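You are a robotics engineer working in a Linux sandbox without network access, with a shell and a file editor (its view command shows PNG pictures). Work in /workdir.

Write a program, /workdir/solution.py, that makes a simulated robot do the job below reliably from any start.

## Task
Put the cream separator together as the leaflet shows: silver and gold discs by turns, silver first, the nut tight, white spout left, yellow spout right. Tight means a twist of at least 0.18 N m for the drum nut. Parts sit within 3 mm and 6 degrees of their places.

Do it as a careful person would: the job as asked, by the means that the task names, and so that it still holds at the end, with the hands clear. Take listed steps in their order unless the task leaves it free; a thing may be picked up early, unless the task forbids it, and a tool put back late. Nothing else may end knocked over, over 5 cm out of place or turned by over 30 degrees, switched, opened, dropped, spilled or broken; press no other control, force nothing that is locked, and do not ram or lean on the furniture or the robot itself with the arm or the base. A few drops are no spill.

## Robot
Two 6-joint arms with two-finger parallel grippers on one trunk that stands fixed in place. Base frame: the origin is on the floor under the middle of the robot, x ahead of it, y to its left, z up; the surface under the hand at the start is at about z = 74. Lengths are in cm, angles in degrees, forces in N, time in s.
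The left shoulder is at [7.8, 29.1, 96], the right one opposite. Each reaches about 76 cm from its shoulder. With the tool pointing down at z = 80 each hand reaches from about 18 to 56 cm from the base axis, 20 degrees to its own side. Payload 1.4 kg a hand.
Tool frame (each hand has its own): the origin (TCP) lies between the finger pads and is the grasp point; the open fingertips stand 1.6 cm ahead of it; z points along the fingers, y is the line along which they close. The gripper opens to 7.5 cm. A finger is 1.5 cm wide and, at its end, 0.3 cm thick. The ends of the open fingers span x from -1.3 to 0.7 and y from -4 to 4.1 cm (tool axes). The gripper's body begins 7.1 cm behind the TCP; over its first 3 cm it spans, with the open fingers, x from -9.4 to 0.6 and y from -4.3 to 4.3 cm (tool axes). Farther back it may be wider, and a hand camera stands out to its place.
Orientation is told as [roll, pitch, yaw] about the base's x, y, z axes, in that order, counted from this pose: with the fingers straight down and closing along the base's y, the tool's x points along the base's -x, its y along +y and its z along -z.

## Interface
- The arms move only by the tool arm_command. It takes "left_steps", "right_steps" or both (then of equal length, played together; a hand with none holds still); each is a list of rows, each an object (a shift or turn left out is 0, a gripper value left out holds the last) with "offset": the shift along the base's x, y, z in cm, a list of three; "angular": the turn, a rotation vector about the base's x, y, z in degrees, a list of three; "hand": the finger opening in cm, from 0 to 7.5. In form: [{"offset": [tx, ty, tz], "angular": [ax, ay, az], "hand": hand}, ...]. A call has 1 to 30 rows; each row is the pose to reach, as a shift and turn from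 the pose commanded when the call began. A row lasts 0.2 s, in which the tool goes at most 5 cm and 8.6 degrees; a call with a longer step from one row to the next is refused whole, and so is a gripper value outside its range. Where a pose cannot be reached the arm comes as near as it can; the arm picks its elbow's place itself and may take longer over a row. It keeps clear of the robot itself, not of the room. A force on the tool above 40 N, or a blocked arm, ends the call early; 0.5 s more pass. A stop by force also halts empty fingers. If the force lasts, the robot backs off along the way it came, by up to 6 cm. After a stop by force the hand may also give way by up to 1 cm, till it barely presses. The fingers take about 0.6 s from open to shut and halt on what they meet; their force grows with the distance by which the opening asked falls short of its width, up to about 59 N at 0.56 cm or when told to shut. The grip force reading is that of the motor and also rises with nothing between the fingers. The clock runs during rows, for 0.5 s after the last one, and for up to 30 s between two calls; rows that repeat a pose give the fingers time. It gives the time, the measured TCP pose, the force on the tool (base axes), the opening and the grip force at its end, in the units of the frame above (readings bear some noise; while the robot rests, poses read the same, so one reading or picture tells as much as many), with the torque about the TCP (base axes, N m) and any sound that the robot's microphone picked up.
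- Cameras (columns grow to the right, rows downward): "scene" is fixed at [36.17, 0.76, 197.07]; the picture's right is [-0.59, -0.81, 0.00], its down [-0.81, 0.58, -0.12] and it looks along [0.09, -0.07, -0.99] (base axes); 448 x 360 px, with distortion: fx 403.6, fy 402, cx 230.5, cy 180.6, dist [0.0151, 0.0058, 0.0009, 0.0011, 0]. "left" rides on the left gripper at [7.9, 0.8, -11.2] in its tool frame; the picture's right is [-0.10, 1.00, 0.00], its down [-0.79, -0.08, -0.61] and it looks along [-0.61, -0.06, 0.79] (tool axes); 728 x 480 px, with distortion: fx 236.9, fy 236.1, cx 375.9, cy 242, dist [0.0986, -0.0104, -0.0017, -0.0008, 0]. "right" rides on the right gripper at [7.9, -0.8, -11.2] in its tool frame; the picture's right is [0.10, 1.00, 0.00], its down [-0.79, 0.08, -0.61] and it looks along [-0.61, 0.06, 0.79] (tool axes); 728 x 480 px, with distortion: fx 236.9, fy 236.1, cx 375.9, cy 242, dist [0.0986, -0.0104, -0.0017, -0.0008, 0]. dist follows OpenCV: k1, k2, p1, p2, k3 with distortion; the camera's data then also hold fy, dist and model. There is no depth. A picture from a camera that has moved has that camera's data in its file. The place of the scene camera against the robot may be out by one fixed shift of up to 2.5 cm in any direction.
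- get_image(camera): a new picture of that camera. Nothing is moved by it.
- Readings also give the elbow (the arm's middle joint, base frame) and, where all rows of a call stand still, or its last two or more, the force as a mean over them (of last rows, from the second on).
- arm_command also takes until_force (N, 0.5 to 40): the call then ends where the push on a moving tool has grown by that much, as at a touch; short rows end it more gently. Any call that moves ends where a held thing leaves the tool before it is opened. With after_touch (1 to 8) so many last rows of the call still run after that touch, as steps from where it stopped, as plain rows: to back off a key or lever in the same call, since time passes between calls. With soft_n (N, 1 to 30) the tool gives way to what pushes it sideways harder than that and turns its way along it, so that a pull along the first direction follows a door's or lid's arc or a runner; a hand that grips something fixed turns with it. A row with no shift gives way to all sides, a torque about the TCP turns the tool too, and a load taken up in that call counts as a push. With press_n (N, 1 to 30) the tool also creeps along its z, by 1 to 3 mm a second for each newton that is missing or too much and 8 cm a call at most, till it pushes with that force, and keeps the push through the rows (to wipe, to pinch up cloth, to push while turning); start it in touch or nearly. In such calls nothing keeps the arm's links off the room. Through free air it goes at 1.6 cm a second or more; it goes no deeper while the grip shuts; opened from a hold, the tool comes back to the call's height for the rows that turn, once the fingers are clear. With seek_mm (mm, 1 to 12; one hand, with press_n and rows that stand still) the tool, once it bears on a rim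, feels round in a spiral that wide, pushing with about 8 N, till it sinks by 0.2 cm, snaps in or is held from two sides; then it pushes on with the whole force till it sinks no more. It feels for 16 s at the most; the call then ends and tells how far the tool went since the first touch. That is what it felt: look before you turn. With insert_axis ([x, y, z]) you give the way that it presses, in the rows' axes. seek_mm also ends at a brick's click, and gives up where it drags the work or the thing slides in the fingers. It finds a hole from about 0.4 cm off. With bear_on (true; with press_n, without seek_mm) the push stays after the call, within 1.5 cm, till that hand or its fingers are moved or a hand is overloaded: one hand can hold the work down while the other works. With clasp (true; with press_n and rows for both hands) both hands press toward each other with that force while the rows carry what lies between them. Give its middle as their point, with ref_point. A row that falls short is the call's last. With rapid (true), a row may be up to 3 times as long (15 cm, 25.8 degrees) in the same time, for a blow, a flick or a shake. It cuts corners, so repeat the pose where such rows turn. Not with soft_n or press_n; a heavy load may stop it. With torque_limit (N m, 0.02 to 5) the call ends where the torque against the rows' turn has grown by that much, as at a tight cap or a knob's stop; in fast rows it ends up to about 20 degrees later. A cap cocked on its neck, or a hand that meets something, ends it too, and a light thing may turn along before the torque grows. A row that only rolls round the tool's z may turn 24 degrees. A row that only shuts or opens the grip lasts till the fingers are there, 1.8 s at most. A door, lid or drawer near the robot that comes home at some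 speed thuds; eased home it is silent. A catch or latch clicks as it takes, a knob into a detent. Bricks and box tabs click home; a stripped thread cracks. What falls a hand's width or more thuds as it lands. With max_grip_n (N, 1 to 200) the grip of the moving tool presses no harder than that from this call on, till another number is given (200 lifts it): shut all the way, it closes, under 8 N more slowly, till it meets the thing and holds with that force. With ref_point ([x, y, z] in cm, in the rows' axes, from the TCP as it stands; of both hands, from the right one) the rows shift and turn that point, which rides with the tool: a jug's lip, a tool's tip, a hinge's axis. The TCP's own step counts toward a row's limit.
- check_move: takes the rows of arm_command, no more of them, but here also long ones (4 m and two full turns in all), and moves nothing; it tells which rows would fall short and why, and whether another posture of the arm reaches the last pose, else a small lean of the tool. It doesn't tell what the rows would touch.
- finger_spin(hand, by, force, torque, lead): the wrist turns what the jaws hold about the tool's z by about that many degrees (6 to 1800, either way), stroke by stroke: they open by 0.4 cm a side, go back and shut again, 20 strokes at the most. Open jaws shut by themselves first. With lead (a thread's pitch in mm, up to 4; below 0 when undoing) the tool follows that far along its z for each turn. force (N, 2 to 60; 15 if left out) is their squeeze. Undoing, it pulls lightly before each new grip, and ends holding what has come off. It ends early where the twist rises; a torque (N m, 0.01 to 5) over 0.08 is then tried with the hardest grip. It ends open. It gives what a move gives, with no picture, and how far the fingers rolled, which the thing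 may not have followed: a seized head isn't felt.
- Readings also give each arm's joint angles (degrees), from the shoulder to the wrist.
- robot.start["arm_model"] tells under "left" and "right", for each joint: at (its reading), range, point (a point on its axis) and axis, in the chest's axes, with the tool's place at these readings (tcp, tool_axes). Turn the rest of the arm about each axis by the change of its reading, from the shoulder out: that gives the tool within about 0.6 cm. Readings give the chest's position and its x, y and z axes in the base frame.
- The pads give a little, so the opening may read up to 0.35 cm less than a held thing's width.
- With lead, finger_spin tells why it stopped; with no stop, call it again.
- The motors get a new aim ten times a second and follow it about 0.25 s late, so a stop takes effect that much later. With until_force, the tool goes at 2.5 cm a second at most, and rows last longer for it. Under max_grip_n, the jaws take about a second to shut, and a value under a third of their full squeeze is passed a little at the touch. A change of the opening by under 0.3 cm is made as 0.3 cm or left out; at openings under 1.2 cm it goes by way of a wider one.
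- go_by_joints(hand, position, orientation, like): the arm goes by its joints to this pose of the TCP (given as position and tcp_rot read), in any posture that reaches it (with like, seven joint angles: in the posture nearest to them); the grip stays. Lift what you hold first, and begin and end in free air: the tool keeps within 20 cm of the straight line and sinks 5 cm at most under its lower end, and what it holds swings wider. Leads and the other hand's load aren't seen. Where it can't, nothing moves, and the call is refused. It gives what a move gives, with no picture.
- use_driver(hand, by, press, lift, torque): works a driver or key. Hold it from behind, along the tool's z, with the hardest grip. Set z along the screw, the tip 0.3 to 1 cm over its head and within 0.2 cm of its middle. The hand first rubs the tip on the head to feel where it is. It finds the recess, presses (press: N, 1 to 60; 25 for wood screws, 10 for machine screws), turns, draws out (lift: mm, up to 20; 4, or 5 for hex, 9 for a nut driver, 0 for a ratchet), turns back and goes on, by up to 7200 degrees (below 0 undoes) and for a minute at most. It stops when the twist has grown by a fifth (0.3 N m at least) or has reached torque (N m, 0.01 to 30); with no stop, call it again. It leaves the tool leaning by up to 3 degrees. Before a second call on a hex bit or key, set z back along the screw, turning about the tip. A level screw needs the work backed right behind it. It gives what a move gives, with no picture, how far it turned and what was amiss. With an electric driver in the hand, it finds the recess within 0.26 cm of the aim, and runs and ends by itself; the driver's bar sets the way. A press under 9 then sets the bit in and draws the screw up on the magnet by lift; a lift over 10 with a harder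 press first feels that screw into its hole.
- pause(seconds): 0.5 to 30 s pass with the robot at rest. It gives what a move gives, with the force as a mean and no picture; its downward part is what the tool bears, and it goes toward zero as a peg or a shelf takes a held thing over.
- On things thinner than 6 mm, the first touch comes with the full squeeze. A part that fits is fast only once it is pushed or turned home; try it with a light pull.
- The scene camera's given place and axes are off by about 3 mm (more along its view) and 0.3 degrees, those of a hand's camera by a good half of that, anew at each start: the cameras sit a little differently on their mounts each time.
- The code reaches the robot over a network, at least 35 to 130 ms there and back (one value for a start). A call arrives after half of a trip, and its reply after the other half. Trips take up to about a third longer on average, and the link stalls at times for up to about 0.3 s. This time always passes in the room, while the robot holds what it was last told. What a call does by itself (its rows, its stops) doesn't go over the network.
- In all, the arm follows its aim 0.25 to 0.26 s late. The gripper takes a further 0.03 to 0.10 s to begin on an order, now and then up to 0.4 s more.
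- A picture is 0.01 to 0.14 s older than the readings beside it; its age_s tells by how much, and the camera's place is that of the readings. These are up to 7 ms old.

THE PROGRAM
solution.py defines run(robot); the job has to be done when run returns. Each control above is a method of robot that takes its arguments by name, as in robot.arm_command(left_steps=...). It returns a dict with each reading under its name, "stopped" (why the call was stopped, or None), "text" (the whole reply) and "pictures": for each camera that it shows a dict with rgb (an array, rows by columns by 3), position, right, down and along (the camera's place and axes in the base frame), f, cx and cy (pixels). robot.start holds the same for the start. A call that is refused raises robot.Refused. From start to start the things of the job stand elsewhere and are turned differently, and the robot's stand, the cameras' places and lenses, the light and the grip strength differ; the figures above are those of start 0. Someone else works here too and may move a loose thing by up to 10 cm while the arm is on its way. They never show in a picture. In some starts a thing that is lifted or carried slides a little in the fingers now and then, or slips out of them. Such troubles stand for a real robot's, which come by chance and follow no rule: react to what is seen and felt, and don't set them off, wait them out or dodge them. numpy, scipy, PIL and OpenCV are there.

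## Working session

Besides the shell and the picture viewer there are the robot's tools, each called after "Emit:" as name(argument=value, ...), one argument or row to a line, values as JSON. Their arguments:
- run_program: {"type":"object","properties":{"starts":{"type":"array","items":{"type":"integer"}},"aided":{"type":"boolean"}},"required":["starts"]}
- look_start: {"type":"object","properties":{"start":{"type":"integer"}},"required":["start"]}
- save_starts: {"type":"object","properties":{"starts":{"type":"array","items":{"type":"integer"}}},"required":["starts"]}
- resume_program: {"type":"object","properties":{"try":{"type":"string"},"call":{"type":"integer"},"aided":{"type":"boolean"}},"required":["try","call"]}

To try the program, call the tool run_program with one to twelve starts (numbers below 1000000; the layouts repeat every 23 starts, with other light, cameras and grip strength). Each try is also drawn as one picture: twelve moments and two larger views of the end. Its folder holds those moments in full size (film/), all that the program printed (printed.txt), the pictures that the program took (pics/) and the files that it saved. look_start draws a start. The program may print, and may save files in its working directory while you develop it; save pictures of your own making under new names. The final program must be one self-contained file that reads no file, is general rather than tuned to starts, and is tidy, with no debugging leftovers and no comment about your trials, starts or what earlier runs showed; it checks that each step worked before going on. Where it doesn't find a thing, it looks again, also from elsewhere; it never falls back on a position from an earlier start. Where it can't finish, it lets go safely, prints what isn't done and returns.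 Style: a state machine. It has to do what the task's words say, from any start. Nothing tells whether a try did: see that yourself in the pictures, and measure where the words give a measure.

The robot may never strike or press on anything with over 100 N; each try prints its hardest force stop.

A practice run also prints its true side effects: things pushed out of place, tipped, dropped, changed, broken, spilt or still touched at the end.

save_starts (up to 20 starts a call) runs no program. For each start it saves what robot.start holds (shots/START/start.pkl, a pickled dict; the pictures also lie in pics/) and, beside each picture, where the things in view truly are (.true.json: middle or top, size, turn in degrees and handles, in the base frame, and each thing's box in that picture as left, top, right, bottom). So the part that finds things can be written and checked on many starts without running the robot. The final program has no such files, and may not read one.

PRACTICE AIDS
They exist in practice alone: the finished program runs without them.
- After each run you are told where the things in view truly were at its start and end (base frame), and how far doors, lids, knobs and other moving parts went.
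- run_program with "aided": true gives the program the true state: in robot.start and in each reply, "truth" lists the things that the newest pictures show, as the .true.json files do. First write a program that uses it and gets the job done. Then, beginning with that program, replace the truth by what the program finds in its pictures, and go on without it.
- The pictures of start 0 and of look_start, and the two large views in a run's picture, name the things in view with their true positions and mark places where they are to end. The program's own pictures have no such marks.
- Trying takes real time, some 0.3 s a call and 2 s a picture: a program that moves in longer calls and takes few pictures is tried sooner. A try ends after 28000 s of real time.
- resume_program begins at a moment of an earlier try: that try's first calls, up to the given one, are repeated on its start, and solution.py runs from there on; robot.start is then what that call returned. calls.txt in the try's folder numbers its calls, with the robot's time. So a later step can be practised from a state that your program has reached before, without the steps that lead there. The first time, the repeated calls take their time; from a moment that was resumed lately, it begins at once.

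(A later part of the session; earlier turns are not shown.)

```bash
cd /workdir; cat src/40_survey.py
```

```text
# ---------------------------------------------------------------- finding the parts, and calibrating the arms on them

SHOWN = 0.44    # the share of a part's outline that the pictures have to show


class Thing:
    """A part and where it is believed to be."""

    def __init__(self, kind, pose):
        self.kind, self.shape, self.pose = kind, SHAPES[kind], pose
        self.home = Pose(pose.p) if pose.p.any() and pose.axis[2] > 0.998 else None     # where it stood upright at first
        self.sightings = []
        self.failures = []          # the tool's axes in the grips that came to nothing

    @property
    def body(self):
        return self.shape, self.pose

    @property
    def toppled(self):
        return self.pose.axis[2] < 0.6

    @property
    def lowest(self):
        """The height of its lowest point."""
        return self.pose.p[2] - self.shape.laid(self.pose.R).p[2]

    @property
    def lies_flat(self):
        """Whether it is a disc that is off its peg, so that the fingertips can't get under its rim."""
        return PINCHES[self.kind].tip < 0 and self.pose.p[2] < TRAY + 0.6

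    @property
    def pinch(self):
        return PINCHES[self.kind]._replace(tip=0.25, level=0.35) if self.lies_flat else PINCHES[self.kind]

    def overlaps(self, shape, pose):
        """Whether another body would stand in the same place."""
        return np.linalg.norm((pose(shape.middle) - self.pose(self.shape.middle))[:2]) < 0.8 * (shape.radius + self.shape.radius)


class Sighting:
    """A part's pose as one picture shows it, kept in the camera's frame."""

    def __init__(self, kind, fit):
        self.kind, self.view = kind, fit.view
        self.local = fit.view.pose.inverse() * fit.pose
        axes = np.kron(np.eye(2), fit.view.pose.R)
        self.information = axes.T @ fit.information @ axes
        self.worth = (fit.match - 0.35) * np.sqrt(fit.weight)

    @property
    def pose(self):
        return self.view.pose * self.local


def hiders_of(view, pose, things):
    """The bodies that may stand between the camera and a place."""
    sight = pose.p - view.pose.p
    near = []
    for thing in things:
        to = thing.pose(thing.shape.middle) - view.pose.p
        nearest = to - sight * np.clip(to @ sight / (sight @ sight), 0, 1)
        if np.linalg.norm(nearest) < thing.shape.radius + thing.shape.height / 2 + 5:
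            near.append(thing.body)
    return near


def convincing(fit, shape, least=0.45, beyond_doubt=1.0):
    colour = fit.view.share(shape.colour, fit.pose(shape.skin(60)))[0]
    return fit.match > least and fit.weight > 12 and fit.shown > 0.4 and (colour > 0.3 or fit.match > beyond_doubt)


def in_sight(view, shape, pose):
    near = np.linalg.norm(pose(shape.middle) - view.pose.p) < 32 + 4 * shape.radius
    return near and view.sees(view.project(pose(shape.landmarks))).mean() > 0.4


def detect(view, kind):
    """Sightings of one kind of part by its colour, in a picture whose place is only roughly known."""
    shape, found = SHAPES[kind], []
    for guess in colour_peaks(view, shape, Pose(UP * REST[kind]), WORK_AREA, COUNTS[kind] + 2):
        guess, score = align(view, shape, guess, 0.7 + 0.15 * shape.radius, 2.5)
        if score > 0.1:
            fit = max((Fit(view, [(shape, Pose())], guess, spread(1.5, 1.5, 6), blurs=blurs) for blurs in (BLURS, WIDE_BLURS[1:])),
                      key=lambda f: f.match)
            if convincing(fit, shape) and abs(fit.pose.p[2] - REST[kind]) < 3.5:
                found.append(Sighting(kind, fit))
    return found


def gather(sightings, reach):
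    """Groups sightings into things; of those that claim one place or exceed their number, the best seen stay."""
    groups, things = [], []
    for s in sorted(sightings, key=lambda s: -s.worth):
        near = [t for t in groups if t.kind == s.kind and np.linalg.norm(t.pose.p - s.pose.p) < reach]
        if not near:
            near = [Thing(s.kind, s.pose)]
            groups += near
        if all(other.view is not s.view for other in near[0].sightings):
            near[0].sightings.append(s)
    for t in sorted(groups, key=lambda t: -sum(s.worth for s in t.sightings)):
        if sum(o.kind == t.kind for o in things) < COUNTS[t.kind] and not any(o.overlaps(*t.body) for o in things):
            things.append(t)
    return things


def confirm(views, thing, others):
    """Fits a thing in each picture that ought to show it, and keeps the sightings. Returns how well they do, from 0 to 1."""
    others = [t for t in others if t is not thing]
    fits = [Fit(view, [(thing.shape, Pose())], thing.pose, spread(0.5, 0.5, 2, 2), hiders_of(view, thing.pose, others))
            for view in views if in_sight(view, *thing.body)]
    thing.sightings = [Sighting(thing.kind, fit) for fit in fits if convincing(fit, thing.shape, 0.4)]
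    return np.mean([fit.match for fit in fits if fit.shown > 0.4]) if len(thing.sightings) > 1 else 0.0


def outline_peaks(views, shape, rests, known, area, step=0.3, tile=20):
    """The free places in an area where the outline of a body resting in one of some ways shows best in all pictures, best first."""
    xs, ys = (np.arange(low + step * tile / 2, high + step * tile / 2, step * tile) for low, high in area)
    shifts = np.c_[(np.indices((tile, tile)).reshape(2, -1).T - (tile - 1) / 2) * step, np.zeros(tile * tile)]
    score = np.zeros((len(rests), len(xs), tile, len(ys), tile), np.float32)
    for (i, x), (j, y) in itertools.product(enumerate(xs), enumerate(ys)):
        middle = Pose((x, y, rests[0].p[2]))
        near = [(view, hiders_of(view, middle, known)) for view in views if in_sight(view, shape, rests[0].shifted((x, y, 0)))]
        for k, rest in enumerate(rests if len(near) > 1 else ()):
            scores = [shift_scores(view, shape, rest.shifted((x, y, 0)), shifts, hiders) for view, hiders in near]
            score[k, i, :, j] = np.divide(*sum(scores)).reshape(tile, tile) * len(scores) / (len(scores) + 1)
    score = score.reshape(len(rests), len(xs) * tile, -1)
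    best = score.max(0)
    peaks = np.argwhere((best == cv2.dilate(best, np.ones((11, 11), np.uint8))) & (best > 0.07))
    for i, j in sorted(peaks, key=lambda peak: -best[tuple(peak)]):
        pose = rests[score[:, i, j].argmax()].shifted(shifts[0] + (xs[0] + step * i, ys[0] + step * j, 0))
        shares = [view.share(shape.colour, pose(shape.skin(60)))[0] for view in views if in_sight(view, shape, pose)]
        if len(shares) > 1 and np.mean(shares) > 0.25 and not any(t.overlaps(shape, pose) for t in known):
            yield pose


def fit_all(views, kind, guess, others):
    """A thing near a guess as all pictures show it; it may lean, as on the edge of a board."""
    shape = SHAPES[kind]
    first, *more = [view for view in views if in_sight(view, shape, guess)]
    hiders = [t.body for t in others if np.linalg.norm(t.pose.p - guess.p) < 12 + t.shape.extent]
    leans = [guess.turned(turn(0.2 * level(a)), guess(shape.middle / 3)) for a in range(0, 360, 60)]
    fits = [Fit(first, [(shape, Pose())], guess, spread(1, 0.7, 12, 12), hiders, blurs=WIDE_BLURS[1:], more=more)]
    if fits[0].match < 0.55:
        fits += [Fit(first, [(shape, Pose())], lean, spread(1, 0.7, 12, 12), hiders, blurs=WIDE_BLURS[3:], more=more) for lean in leans]
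    return Thing(kind, max(fits, key=lambda fit: fit.match).pose)


def find(views, kind, known, ways, area=WORK_AREA):
    """The parts of one kind that are missing among known things, as far as some well placed pictures show them.

    The ways in which they may rest are groups of poses, which are tried one after the other."""
    wanted, found = COUNTS[kind] - sum(t.kind == kind for t in known), []
    for rests in ways:
        if len(found) < wanted:
            guesses = itertools.islice(outline_peaks(views, SHAPES[kind], rests, known + found, area), wanted + min(len(rests), 4))
            things = [fit_all(views, kind, guess, known) for guess in guesses]
            for score, thing in sorted(((confirm(views, t, known), t) for t in things), key=lambda pair: -pair[0]):
                if score > SHOWN and len(found) < wanted and not any(t.overlaps(*thing.body) for t in known + found):
                    found.append(thing)
    return found


# How far each may be off: the joints' zeros, their flex, the arm's base, and the camera's place and turn on the hand.
ARM_DOUBT = np.r_[np.radians([0.4, 0.7, 0.9, 3, 1.5, 2]), np.radians([1e-3, 0.1, 0.15, 0.4, 1e-3, 1e-3]), [1.5] * 3,
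                  [0.03] * 3, np.radians([0.2] * 3)]
TIP_DOUBT = 0.5
VIEW_DOUBT = np.r_[[0.06] * 3, np.radians([0.12] * 3)]


def error_slopes(arm, q, of_camera):
    """The true pose of the camera or of the tool, and its shift and turn per error of the arm."""
    tool, points, axes = arm.true_chain(q)
    pose = tool * arm.mount if of_camera else tool
    by_joint = jacobian(pose, points, axes)
    return pose, np.hstack([by_joint, by_joint * arm.weight_torques(*arm.chain(q)), np.eye(6)[:, :3], of_camera * np.kron(np.eye(2), tool.R)])


def calibrate(arms, views, things, rounds=6):
    """Finds the arms' errors and the things' poses with which all sightings agree."""
    n = len(ARM_DOUBT)
    first_view, first_thing = n * len(arms), n * len(arms) + 6 * len(views)
    columns_of = {arm: n * i + np.arange(n) for i, arm in enumerate(arms)}
    columns_of |= {item: first_view + 6 * i + np.arange(6) for i, item in enumerate(views + things)}
    prior = np.r_[np.tile(ARM_DOUBT, len(arms)), np.tile(VIEW_DOUBT, len(views)), np.full(6 * len(things), 10)] ** -2.0
    x, mounts = np.zeros(len(prior)), {arm: arm.mount for arm in arms}
    for arm in arms:
        x[columns_of[arm][:15]] = np.r_[arm.offsets, arm.flex, arm.shift]

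    def add(columns, slope, weight, miss):
        H[np.ix_(columns, columns)] += slope.T @ weight @ slope
        pull[columns] -= slope.T @ weight @ miss

    for step in range(rounds + 1):
        H, pull, slopes = np.diag(prior), -prior * x, {}
        for arm in arms:
            arm.offsets, arm.flex, arm.shift, shift, twist = np.split(x[columns_of[arm]], [6, 12, 15, 18])
            arm.mount = Pose(mounts[arm].p + shift, turn(twist) @ mounts[arm].R)
            usual = np.mean([view.q for view in views if view.arm is arm], 0)
            tool, slope = error_slopes(arm, usual, False)
            add(columns_of[arm], slope[:3], np.eye(3) / TIP_DOUBT ** 2, tool.p - arm.chain(usual)[0].p)
        for view in views:
            camera, slope = error_slopes(view.arm, view.q, True)
            own = x[columns_of[view]]
            view.pose, slopes[view] = Pose(camera.p + own[:3], turn(own[3:]) @ camera.R), np.hstack([slope, np.eye(6)])
        if step == rounds:
            return
        for thing in things:
            off = np.r_[0, 0, thing.pose.p[2] - REST[thing.kind], cross(UP, thing.pose.axis)]
            strange = (off[2] / 0.15) ** 2 + (off[3:] @ off[3:]) / np.radians(1.5) ** 2
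            firm = np.r_[0, 0, 0.06 ** -2, [np.radians(0.5) ** -2] * 3] / (1 + strange * step / 3) ** 2
            add(columns_of[thing], np.eye(6), np.diag(firm), off)
            for s in thing.sightings:
                seen, axes = s.pose, np.kron(np.eye(2), s.view.pose.R)
                weight = axes @ s.information @ axes.T
                miss = np.r_[thing.pose.p - seen.p, cross(seen.axis, thing.pose.axis)]
                add(np.r_[columns_of[s.view.arm], columns_of[s.view], columns_of[thing]],
                    np.hstack([-lever(seen.p - s.view.pose.p) @ slopes[s.view], np.eye(6)]),
                    weight / (1 + miss @ weight @ miss / (12 if step else 3000)), miss)
        change = np.linalg.solve(H, pull)
        x[:first_thing] += change[:first_thing]
        for thing in things:
            d = change[columns_of[thing]]
            thing.pose = Pose(thing.pose.p + d[:3], turn(d[3:]) @ thing.pose.R)


def refit(view, thing, others, doubt, reach=0.0, turned=False):
    """A known thing fitted anew in a picture, or None where the picture doesn't show it."""
    if not in_sight(view, *thing.body):
        return None
    hiders = hiders_of(view, thing.pose, [t for t in others if t is not thing])
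    guesses = [thing.pose] + ([align(view, thing.shape, thing.pose, reach, reach, hiders)[0]] if reach else [])
    if turned:
        fit = best_fit(view, thing.shape, [pose for guess in guesses for pose in turned_about(thing.shape, guess)], doubt, hiders)
    else:
        fit = max((Fit(view, [(thing.shape, Pose())], guess, doubt, hiders) for guess in guesses), key=lambda f: f.match)
    return fit if convincing(fit, thing.shape, 0.4, 0.6) else None


def held_pose(view, thing, others):
    """The pose of the part in the hand, or None. It may have swung about the pinch or slid in it; if it is hidden, it stays."""
    shape, tool, hiders = thing.shape, view.arm.pose, hiders_of(view, thing.pose, others)
    pinch = tool(0.7 * UP)

    def swung(angle, axis=tool.R[:, 1]):
        return thing.pose.turned(turn(axis * np.radians(angle)), pinch)

    guesses = turned_about(shape, thing.pose) + [swung(angle) for angle in (-8, -4, 4, 8) if shape.extent > 4]
    guesses += [swung(angle, thing.pose.axis) for angle in (-6, -3, 3, 6) if PINCHES[thing.kind].offset and not shape.lines]
    doubt = lever(thing.pose.p - pinch) @ spread(0.12, 0.3, 4, 4) @ lever(thing.pose.p - pinch).T
    fit = best_fit(view, shape, guesses, doubt, hiders, WIDE_BLURS[3:], thing.pose)
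    if fit.shown < 0.4:
        return thing.pose
    if fit.match < 0.6:
        guesses = [align(view, shape, swung(angle), 1.5, 0.5, hiders)[0] for angle in (0, -15, 15, -30, 30, -45, 45)]
        slid = best_fit(view, shape, guesses, spread(0.4, 0.4, 10, 10), hiders, WIDE_BLURS[1:])
        fit = slid if slid.match > max(fit.match + 0.08, 0.42) else fit
    note('  held m %.2f w %.0f shown %.2f' % (fit.match, fit.weight, fit.shown), level=1)
    return fit.pose if convincing(fit, shape, 0.33, 0.6) else None


def standing(kind):
    """The ways in which a part may stand, the likeliest first."""
    return [[Pose(UP * height)] for height in sorted({REST[kind], TRAY, TABLE}, reverse=kind != "stand")]


def lying(kind):
    """The ways in which a part may lie on its side."""
    rests = [SHAPES[kind].laid(turn(np.radians(SIDES[kind]) * level(angle))) for angle in range(0, 360, 10) if kind in SIDES]
    return [[rest.shifted(UP * height) for height in (TRAY, TABLE) for rest in rests]] * bool(rests)


def fuse(fits):
    """The pose on which the fits in several pictures agree."""
    first = fits[0].pose
    weights = [np.linalg.inv(fit.doubt + spread(0.1, 0.1, 0.2, 0.2)) for fit in fits]
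    offs = [np.r_[fit.pose.p - first.p, turn_vector(fit.pose.R @ first.R.T)] for fit in fits]
    step = np.linalg.solve(sum(weights), sum(w @ off for w, off in zip(weights, offs)))
    return Pose(first.p + step[:3], turn(step[3:]) @ first.R)


def ring_shifts(sights, stand, rings):
    """How far each ring is beside where it is believed to be on the stand, in the stand's axes.

    Each sight is a picture, from a side of its own, with about the pose that the stand has in it."""
    first_ring = 6 * len(sights)
    H = block_diag(*[np.linalg.inv(spread(0.5, 0.5, 0.5, 1))] * len(sights), np.eye(2 * len(rings)) / 0.15 ** 2)
    pull, doubt = np.zeros(len(H)), spread(0.2, 0.1, 0.7, 2)
    for v, (view, axis) in enumerate(sights):
        bodies = [(t.shape, axis * stand.pose.inverse() * t.pose) for t in [stand] + rings]
        for i, (shape, pose) in enumerate(bodies):
            fit = Fit(view, [(shape, Pose())], pose, doubt, bodies[:i] + bodies[i + 1:])
            off = np.r_[fit.pose.p - pose.p, turn_vector(fit.pose.R @ pose.R.T)]
            slope = np.zeros((6, len(H)))
            slope[:, 6 * v:6 * v + 6] = lever(pose.p - axis.p)
            if i:
                slope[:3, first_ring + 2 * i - 2:first_ring + 2 * i] = axis.R[:, :2]
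            depth = 0.15 * np.r_[unit(pose.p - view.pose.p), 0, 0, 0]
            share = np.linalg.inv(np.eye(6) + fit.information @ (np.outer(depth, depth) + spread(0.02, 0.05, 0.1)))
            H += slope.T @ share @ fit.information @ slope
            pull += slope.T @ share @ np.linalg.solve(fit.doubt, off)
    return np.c_[np.linalg.solve(H, pull)[first_ring:].reshape(-1, 2), np.zeros(len(rings))]


def find_turn(views, thing, others):
    """Turns a thing about its axis to where its spout, crank or marks show. Returns how clear that is."""
    turns = np.arange(0, thing.shape.period, 3.0)
    scores = sum(turn_scores(view, thing.shape, pose, turns, hiders_of(view, pose, [t for t in others if t is not thing]))
                 for view, pose in views)
    best = turns[scores.argmax()]
    thing.pose = thing.pose * Pose(R=spin(best))
    return scores.max() - scores[abs(wrap(turns - best, thing.shape.period)) > 15].max()


def work_out(arms, views):
    """All parts that some pictures show; the arms are calibrated on the way, first on the parts of a plain colour."""
    sightings = [s for view in views for kind in ("gold", "silver", "neck", "yellow", "chamber", "float", "stand") for s in detect(view, kind)]
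    for reach in (4.0, 2.0):
        things = gather(sightings, reach)
        calibrate(arms, views, things)
    for last in (False, True):
        things = [t for t in things if confirm(views, t, things) > SHOWN]
        calibrate(arms, views, things, 4)
        for kind in sorted(SHAPES, key=lambda kind: -SHAPES[kind].radius):
            things += find(views, kind, things, standing(kind)[:3 if last else 1])
        calibrate(arms, views, things, 4)
    for thing in things:
        if thing.shape.lines:
            find_turn([(s.view, Pose(s.pose.p, thing.pose.R)) for s in thing.sightings], thing, things)
    return [Thing(thing.kind, thing.pose) for thing in things]
```

```bash
cd /workdir; cat src/00_head.py src/20_parts.py; cat dev/rec.py
```

```text
"""Assembles the cream separator: a state machine over look, pick, place and check steps."""
import copy
import itertools
from collections import Counter, namedtuple
from contextlib import suppress
from functools import cached_property

import cv2
import numpy as np
from scipy.linalg import block_diag
from scipy.ndimage import map_coordinates
from scipy.spatial.transform import Rotation

UP = np.array([0.0, 0.0, 1.0])
TOOL_DOWN = np.diag([-1.0, 1.0, -1.0])


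class Trouble(Exception):
    """A step did not go as planned."""


class NoWay(Trouble):
    """An arm can't get to a place; it hasn't set out."""


# ---------------------------------------------------------------- geometry

def unit(v):
    return v / np.linalg.norm(v, axis=-1, keepdims=True)


def cross(a, b):
    return np.array([a[1] * b[2] - a[2] * b[1], a[2] * b[0] - a[0] * b[2], a[0] * b[1] - a[1] * b[0]])


def turn(w):
    """Rotation matrix of a rotation vector (radians)."""
    return cv2.Rodrigues(np.asarray(w, float))[0]


def turn_vector(R):
    return Rotation.from_matrix(R).as_rotvec()


def squared_up(axes):
    """The rotation matrix whose columns come nearest to three axes."""
    u, _, v = np.linalg.svd(np.array(axes, float).T)
    return u @ v


def spin(degrees):
    return turn(UP * np.radians(degrees))


def turn_onto(a, b):
    """The shortest rotation that takes direction a to direction b."""
    w = cross(a, b)
    s = np.linalg.norm(w)
    return np.eye(3) if s < 1e-9 else turn(w / s * np.arctan2(s, a @ b))


def heading(v):
    return np.degrees(np.arctan2(v[1], v[0]))


def level(degrees):
    return np.array([np.cos(np.radians(degrees)), np.sin(np.radians(degrees)), 0.0])


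def wrap(degrees, period=360.0):
    return (degrees + period / 2) % period - period / 2


def angle_between(a, b):
    return np.degrees(np.arctan2(np.linalg.norm(cross(a, b)), a @ b))


def tool_axes(azimuth, tilt, roll=0.0):
    """The tool leaning from straight down toward an azimuth, then rolled about the fingers."""
    return Rotation.from_euler("zyz", [roll, -tilt, azimuth], degrees=True).as_matrix() @ TOOL_DOWN


class Pose:
    """A rigid placement: position p and rotation R."""

    def __init__(self, p=(0, 0, 0), R=None):
        self.p = np.array(p, float)
        self.R = np.eye(3) if R is None else np.array(R, float)

    def __mul__(self, other):
        return Pose(self.p + self.R @ other.p, self.R @ other.R)

    def __call__(self, points):
        return np.asarray(points, float) @ self.R.T + self.p

    def inverse(self):
        return Pose(-self.R.T @ self.p, self.R.T)

    def shifted(self, d):
        return Pose(self.p + np.asarray(d, float), self.R)

    def turned(self, R, about):
        return Pose(about + R @ (self.p - about), R @ self.R)

    def toward(self, other, share):
        w = turn_vector(other.R @ self.R.T)
        return Pose(self.p + share * (other.p - self.p), turn(share * w) @ self.R)

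    @property
    def axis(self):
        return self.R[:, 2]

    @property
    def yaw(self):
        return heading(self.R[:, 0])


# ---------------------------------------------------------------- the parts

TABLE, TRAY, TALLEST = 74.0, 74.8, 86.0     # heights of the table, of the boards on it, and of the tallest loose part
WORK_AREA = ((26.0, 82.0), (-72.0, 62.0))

# Colours are ranges of log(red / green), log(blue / green) and log(brightness).
SILVER = ((-0.25, 0.18), (-0.3, 0.25), (-1.1, 2))
GREY = ((-0.3, 0.35), (-0.5, 0.35), (-2.6, 2))
GOLD = ((0.0, 0.55), (-9, -0.7), (-2, 2))
BRASS = ((0.0, 0.65), (-9, -0.5), (-2.2, 2))
BLUE = ((-9, -0.25), (0.2, 9), (-2.2, 2))
GREEN = ((-9, -0.12), (-0.9, 0.05), (-2.2, 2))
RED = ((0.6, 9), (-9, 0.2), (-1.4, 2))
MAROON = ((0.5, 9), (-9, 0.2), (-3.5, -0.7))
BLACK = ((-0.6, 0.6), (-1.5, 0.6), (-9, -1.3))


def spout(top):
    """The lines and the rod of a level trough that points along x."""
    lines = [((5.9, y, top), (13.4, y, top), 1.0) for y in (-1.1, -0.85, 0.85, 1.1)]
    lines += [((5.9, y, top - 1.6), (13.4, y, top - 1.6), 0.3) for y in (-1.1, 1.1)]
    return dict(lines=lines, rods=[((7.0, 0, top - 0.8), (12.8, 0, top - 0.8), 1.3, 0)])


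def label_lines():
    """The border of the label on the stand, which faces away from the crank."""
    low, high = ([r * level(180 + a) + z * UP for a in np.linspace(-34.5, 34.5, 7)] for r, z in ((5.07, 3.85), (4.82, 6.4)))
    border = low + high[::-1] + low[:1]
    return [(a, b, 2.0 if a[2] != b[2] else 0.5) for a, b in zip(border, border[1:])]


def foot_marks():
    return [(spin(a) @ (2.55, y, 0.97), spin(a) @ (3.35, y, 0.97), 2.0) for a in (0, 90, 180, 270) for y in (-0.1, 0.1)]


DISC = [(0.84, 1.4, .7), (1.2, 1.4, 0), (2.6, 0, 0), (2.8, 0, 1), (2.8, 0.24, .5), (1.28, 1.7, 1), (0.84, 1.7, 1)]
SHAPES = {
    "stand": Shape([(0, 0, 0), (7.5, 0.15, .7), (7.5, 0.97, .7), (7.0, 1.5, .5), (5.24, 1.5, .2), (4.64, 8.05, .1), (5.38, 9.2, .3),
                    (5.38, 11.52, .7), (5.2, 11.8, .3), (5.0, 11.8, 1), (5.0, 9.95, .2), (0, 9.95, 0)], MAROON, label_lines(),
                   [((4.9, 0, 6), (8.4, 0, 6), 0.55, 1), ((8.6, 0, 6), (8.6, -6.3, 6), 0.55, 0.5),
                    ((9.0, -6.3, 6), (13.4, -6.3, 6), 1.1, 1)]),
    "foot": Shape([(0, 0, 0), (3.42, 0.1, .5), (3.42, 0.97, 1), (2.46, 0.97, .7), (1.28, 2.13, .5), (0.81, 2.13, .3),
                   (0.81, 8.0, .5), (0.61, 8.15, 0), (0.61, 9.5, .3), (0.48, 9.7, 1), (0, 9.7, 0)], GREY, foot_marks(), period=90.0),
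    "silver": Shape(DISC, SILVER),
    "gold": Shape(DISC, GOLD),
    "neck": Shape([(0.82, 1.4, 0), (1.1, 1.3, 0), (2.6, 0, 0), (2.86, 0.03, 1), (1.25, 1.5, .3), (1.25, 2.8, 1), (0.82, 2.8, 1)], BLUE),
    "hood": Shape([(0.84, 6.2, 0), (3.05, 4.3, 0), (3.05, 0, 0), (3.29, 0, .5), (3.29, 4.5, 1), (1.79, 6.0, .5),
                   (1.79, 7.2, 1), (0.84, 7.2, 1)], GREY),
    "nut": Shape([(0.62, 0, 0), (1.48, 0, .5), (1.48, 1.4, 1), (0.62, 1.4, 1)], BRASS),
    "white": Shape([(3.69, 0.8, .7), (5.55, 0.8, 0), (5.55, 0, 0), (5.85, 0, 1), (5.85, 5.6, 1), (5.57, 5.6, 1),
                    (5.57, 1.1, .3), (4.0, 1.1, 0), (4.0, 2.6, .7), (3.69, 2.6, .7)], GREY, **spout(2.3)),
    "yellow": Shape([(2.48, 0.7, .7), (5.1, 0.7, 0), (5.1, 0, 0), (5.45, 0, 0), (5.45, 0.7, 0), (5.85, 0.7, 1), (5.85, 4.6, 1),
                     (5.63, 4.6, 1), (5.63, 0.95, .3), (2.48, 0.95, 1)], GOLD, **spout(2.4)),
    "chamber": Shape([(0, 0.7, 0), (5.1, 0.7, 0), (5.1, 0, 0), (5.45, 0, 0), (5.45, 0.7, 0), (5.85, 0.7, 1), (5.85, 4.0, 1),
                      (5.6, 4.0, 1), (5.6, 0.96, .3), (3.12, 0.96, .2), (3.12, 1.77, .7), (2.92, 1.77, .7), (2.92, 0.96, .3),
                      (0, 0.96, 0)], GREEN),
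    "float": Shape([(0, 0, 0), (2.6, 0.18, 1), (2.6, 0.98, .7), (2.42, 1.22, .5), (0.81, 1.22, .2), (0.81, 2.5, .4),
                    (0.6, 2.7, .5), (0, 2.7, 0)], RED),
    "bowl": Shape([(0, 0.7, 0), (5.1, 0.7, 0), (5.1, 0, 0), (5.45, 0, 0), (5.45, 0.7, 0), (5.8, 0.7, .3), (7.99, 4.0, .7),
                   (7.99, 8.5, 1), (7.69, 8.5, 1), (7.69, 4.0, .5), (5.53, 1.0, .3), (1.2, 1.0, 0), (1.2, 3.41, 1), (0.87, 3.41, 1),
                   (0.87, 1.0, 0), (0, 1.0, 0)], GREY),
    "plug": Shape([(0, 0, 0), (0.58, 0.02, 3), (0.58, 8.97, 0), (1.19, 8.97, 1), (1.19, 10.6, .3), (1.0, 10.8, 1), (0, 10.8, 0)], BLACK),
}
COUNTS = dict.fromkeys(SHAPES, 1) | {"silver": 5, "gold": 4}
REST = dict.fromkeys(SHAPES, TRAY) | {"stand": TABLE, "silver": TRAY + 1.3, "gold": TRAY + 1.3}
SIDES = {"foot": 107.0, "hood": 90.0, "plug": 86.0}     # the lean of the parts that can come to lie on their side
WEIGHTS = {"foot": 1.6, "hood": 1.7, "white": 0.9, "yellow": 0.9, "chamber": 0.9, "bowl": 3.4}    # N
PEG = Shape([(0, -1.3, 0), (0.8, -1.3, 0), (0.8, 1.6, 0), (0, 1.6, 0)])
BOARD = Shape([(0, 0, 0), (15, 0, 0), (15, TRAY - TABLE, 0), (0, TRAY - TABLE, 0)])
SPOUT_ROOM = Shape([(0, 0, 0), (0.01, 0, 0), (0, 0.01, 0)], rods=[((7, 0, 1.55), (13, 0, 1.55), 2.4, 0)])    # a spout, with a margin
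HOLDERS = {"silver": PEG, "gold": PEG, "plug": Shape([(0, -0.3, 0), (1.4, -0.3, 0), (1.4, 1.8, 0), (0, 1.8, 0)])}

# How a part is pinched: the pinch's distance from the axis, the height of the fingertips, the height at which the
# fingers are centred on it, the width between the pads, the opening on the way there, and the squeeze.
Pinch = namedtuple("Pinch", "offset tip level width opening force")
PINCHES = {
    "stand": Pinch(5.19, 10.35, 11.7, 0.45, 3.0, 200),
    "foot": Pinch(0, 5.0, 6.5, 1.6, 4.5, 200),
    "silver": Pinch(0, -0.6, 0.2, 5.6, 7.5, 25),
    "gold": Pinch(0, -0.6, 0.2, 5.6, 7.5, 25),
    "neck": Pinch(0, 1.7, 2.5, 2.45, 5.0, 30),
    "hood": Pinch(0, 1.8, 3.2, 6.6, 7.5, 40),
    "nut": Pinch(0, 0.35, 1.0, 2.95, 4.8, 40),
    "white": Pinch(5.71, 3.4, 5.4, 0.35, 2.4, 200),
    "yellow": Pinch(5.74, 2.4, 4.4, 0.35, 2.6, 200),
    "chamber": Pinch(5.74, 1.9, 3.9, 0.35, 2.6, 200),
    "float": Pinch(0, 1.5, 2.2, 1.6, 4.0, 30),
    "bowl": Pinch(7.85, 5.6, 8.2, 0.35, 3.0, 200),
    "plug": Pinch(0, 8.8, 9.9, 2.4, 5.0, 200),
}

# The leaflet's steps. Heights are over the table: where the part sits, and below which it is threaded on or in. The bases
# are the parts that it is lined up with. The turn is from the crank's direction. A part may be let go a drop over its
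# seat, or twisted clockwise before it is let go. One with play in its seat is centred by eye. It has to look right from
# so many places. The hand may lean by so much, or the camera would see too little. The posture is upright unless given.
Step = namedtuple("Step", "kind seat entry bases turn drop twist play looks tilt posture",
                  defaults=((), None, 0, 0, False, 1, 75, Pose()))
STEPS = [Step("foot", 10.0, 11.8, ("stand",), turn=0, tilt=45)]
STEPS += [Step(("silver", "gold")[i % 2], 11.05 + 0.4 * i, 19.7, ("stand", "foot"), drop=1.2) for i in range(9)]
STEPS += [Step("neck", 14.65, 19.7, ("stand", "foot")),
          Step("hood", 11.0, 19.7, ("stand", "foot", "neck"), tilt=45),
          Step("nut", 19.2, 19.7, ("hood", "foot"), twist=50),
          Step("white", 11.0, 19.7, ("stand", "hood", "nut"), turn=90, play=True, looks=2),
          Step("yellow", 15.9, 19.7, ("stand", "hood", "nut", "white"), turn=-90, play=True, looks=2),
          Step("chamber", 19.8, 20.5, ("stand", "white", "yellow"), play=True),
          Step("float", 20.8, 23.8, ("yellow", "chamber"), play=True),
          Step("bowl", 23.1, 23.8, ("white", "yellow", "chamber"), play=True, tilt=35),
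          Step("plug", 24.05, 28.0, ("bowl",), drop=0.15, looks=2, tilt=65)]
RINGS = ("white", "yellow", "chamber", "bowl")      # they sit on one another, and their plays add up
NUT_SEAT = 18.2         # where the nut is when it is screwed down
NUT_TORQUE = 0.38       # N m beyond what the wrist reads while the nut turns freely


import pickle, time, os, sys, glob, traceback, types
np.set_printoptions(suppress=True, linewidth=200, precision=2)
LOG=open('log.txt','w')
def note(*a,level=0):
    s=' '.join('%.2f'%x if isinstance(x,float) else str(x) for x in a)
    LOG.write('%d %s\n'%(len(REC.log)+REC.base,s));LOG.flush()
    if level==0: print(s)
RAW=open('rgb.bin','wb')
class Kept:
    def __init__(s,a): s.at=RAW.tell();s.shape=a.shape;RAW.write(np.ascontiguousarray(a).tobytes());RAW.flush()
    def __reduce__(s): return np.memmap,(os.path.abspath('rgb.bin'),'uint8','r',s.at,s.shape)
class Rec:
    """dev only: records calls and pictures"""
    def __init__(s, robot):
        s.r=robot; s.start=robot.start; s.Refused=robot.Refused; s.log=[]; s.pics=[]; s.last=robot.start; s.base=0
    def __getattr__(s, name):
        def f(**k):
            r=getattr(s.r,name)(**k)
            if 'left_position' in r: s.last=r
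            s.log.append((name,k,{a:b for a,b in r.items() if a!='pictures'}))
            if name=='get_image': s.pics.append(dict(cam=k['camera'],pic=dict(r['pictures'][k['camera']],rgb=Kept(r['pictures'][k['camera']]['rgb'])),truth=r.get('truth'),call=len(s.log)+s.base,read={a:b for a,b in s.last.items() if a not in('pictures','truth')}))
            return r
        return f
    def save(s, **more):
        pickle.dump(dict(log=s.log,pics=s.pics,start=s.start,**more),open('data.pkl','wb'))
class Pk(pickle.Pickler):
    def persistent_id(s,o):
        if o is REC: return 'robot'
        if isinstance(o,type) and o.__name__ in CLASSES: return 'c:'+o.__name__
        if isinstance(o,Shape):
            for k,v in SHAPES.items():
                if v is o: return 's:'+k
            for k,v in HOLDERS.items():
                if v is o: return 'h:'+k
class Upk(pickle.Unpickler):
    def persistent_load(s,i):
        return REC if i=='robot' else globals()[i[2:]] if i[0]=='c' else (SHAPES if i[0]=='s' else HOLDERS)[i[2:]]
CLASSES=('Job','Arm','Thing','Pose','View','Floor','Fit','Trace','Sighting','Step','Pinch')
_look=Arm.look
def look(self):
    v=_look(self);p=REC.pics[-1];p.update(pose=(v.pose.p,v.pose.R),tool=(self.pose.p,self.pose.R),opening=self.opening,state=JOB.state.__name__,n=len(JOB.stack),
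        things=[(t.kind,t.pose.p,t.pose.R) for t in JOB.things()],held=self.load and (self.load.kind,self.hold.p,self.hold.R));v.index=len(REC.pics)-1
    return v
Arm.look=look
_fit=Fit.__init__
def fitinit(self,view,group,*a,**k):
    _fit(self,view,group,*a,**k)
    if hasattr(view,'index') and JOB.state.__name__!='survey': REC.pics[view.index].setdefault('fits',[]).append((round(self.match,2),np.vstack([t.pixels for t in self.traces]).astype(np.float32)))
Fit.__init__=fitinit
_send=Arm.send
LAG=[]
def send(self,path,*a,**k):
    r=_send(self,path,*a,**k)
    if self.load and not r and JOB.state.__name__ in('carry','line_up'):
        tool,pts,ax=self.chain(self.q);LAG.append((self.load.kind,np.cross(ax,(tool*self.hold)(self.load.shape.middle)-pts)[:,2]/100/STIFFNESS,self.sent-self.q))
    return r
Arm.send=send
RESUME=None;STOP=None;HOOK=None
def run(robot):
    global REC,JOB
    REC=Rec(robot)
    if RESUME:
        f=glob.glob('/workdir/runs/%s*/ck_%d.pkl'%RESUME)[0];JOB=Upk(open(f,'rb')).load();REC.base=RESUME[1]
    else: JOB=Job(REC)
    job=JOB
    if HOOK: HOOK(job)
    _set=Job.__setattr__
    def setter(self,k,v):
        _set(self,k,v)
        if k=='state' and v:
            n=len(REC.log)+REC.base;Pk(open('ck_%d.pkl'%n,'wb')).dump(self);note('STATE',v.__name__,len(self.stack),'pic',len(REC.pics),level=1)
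            if STOP and STOP(self): _set(self,k,None)
    Job.__setattr__=setter
    try: job.run()
    except Exception: print(traceback.format_exc()[-900:])
    REC.save(lag=LAG);print('calls',len(REC.log),'pics',len(REC.pics),'cpu %.0f'%time.process_time(),'MB',__import__('resource').getrusage(0).ru_maxrss//1024)
```

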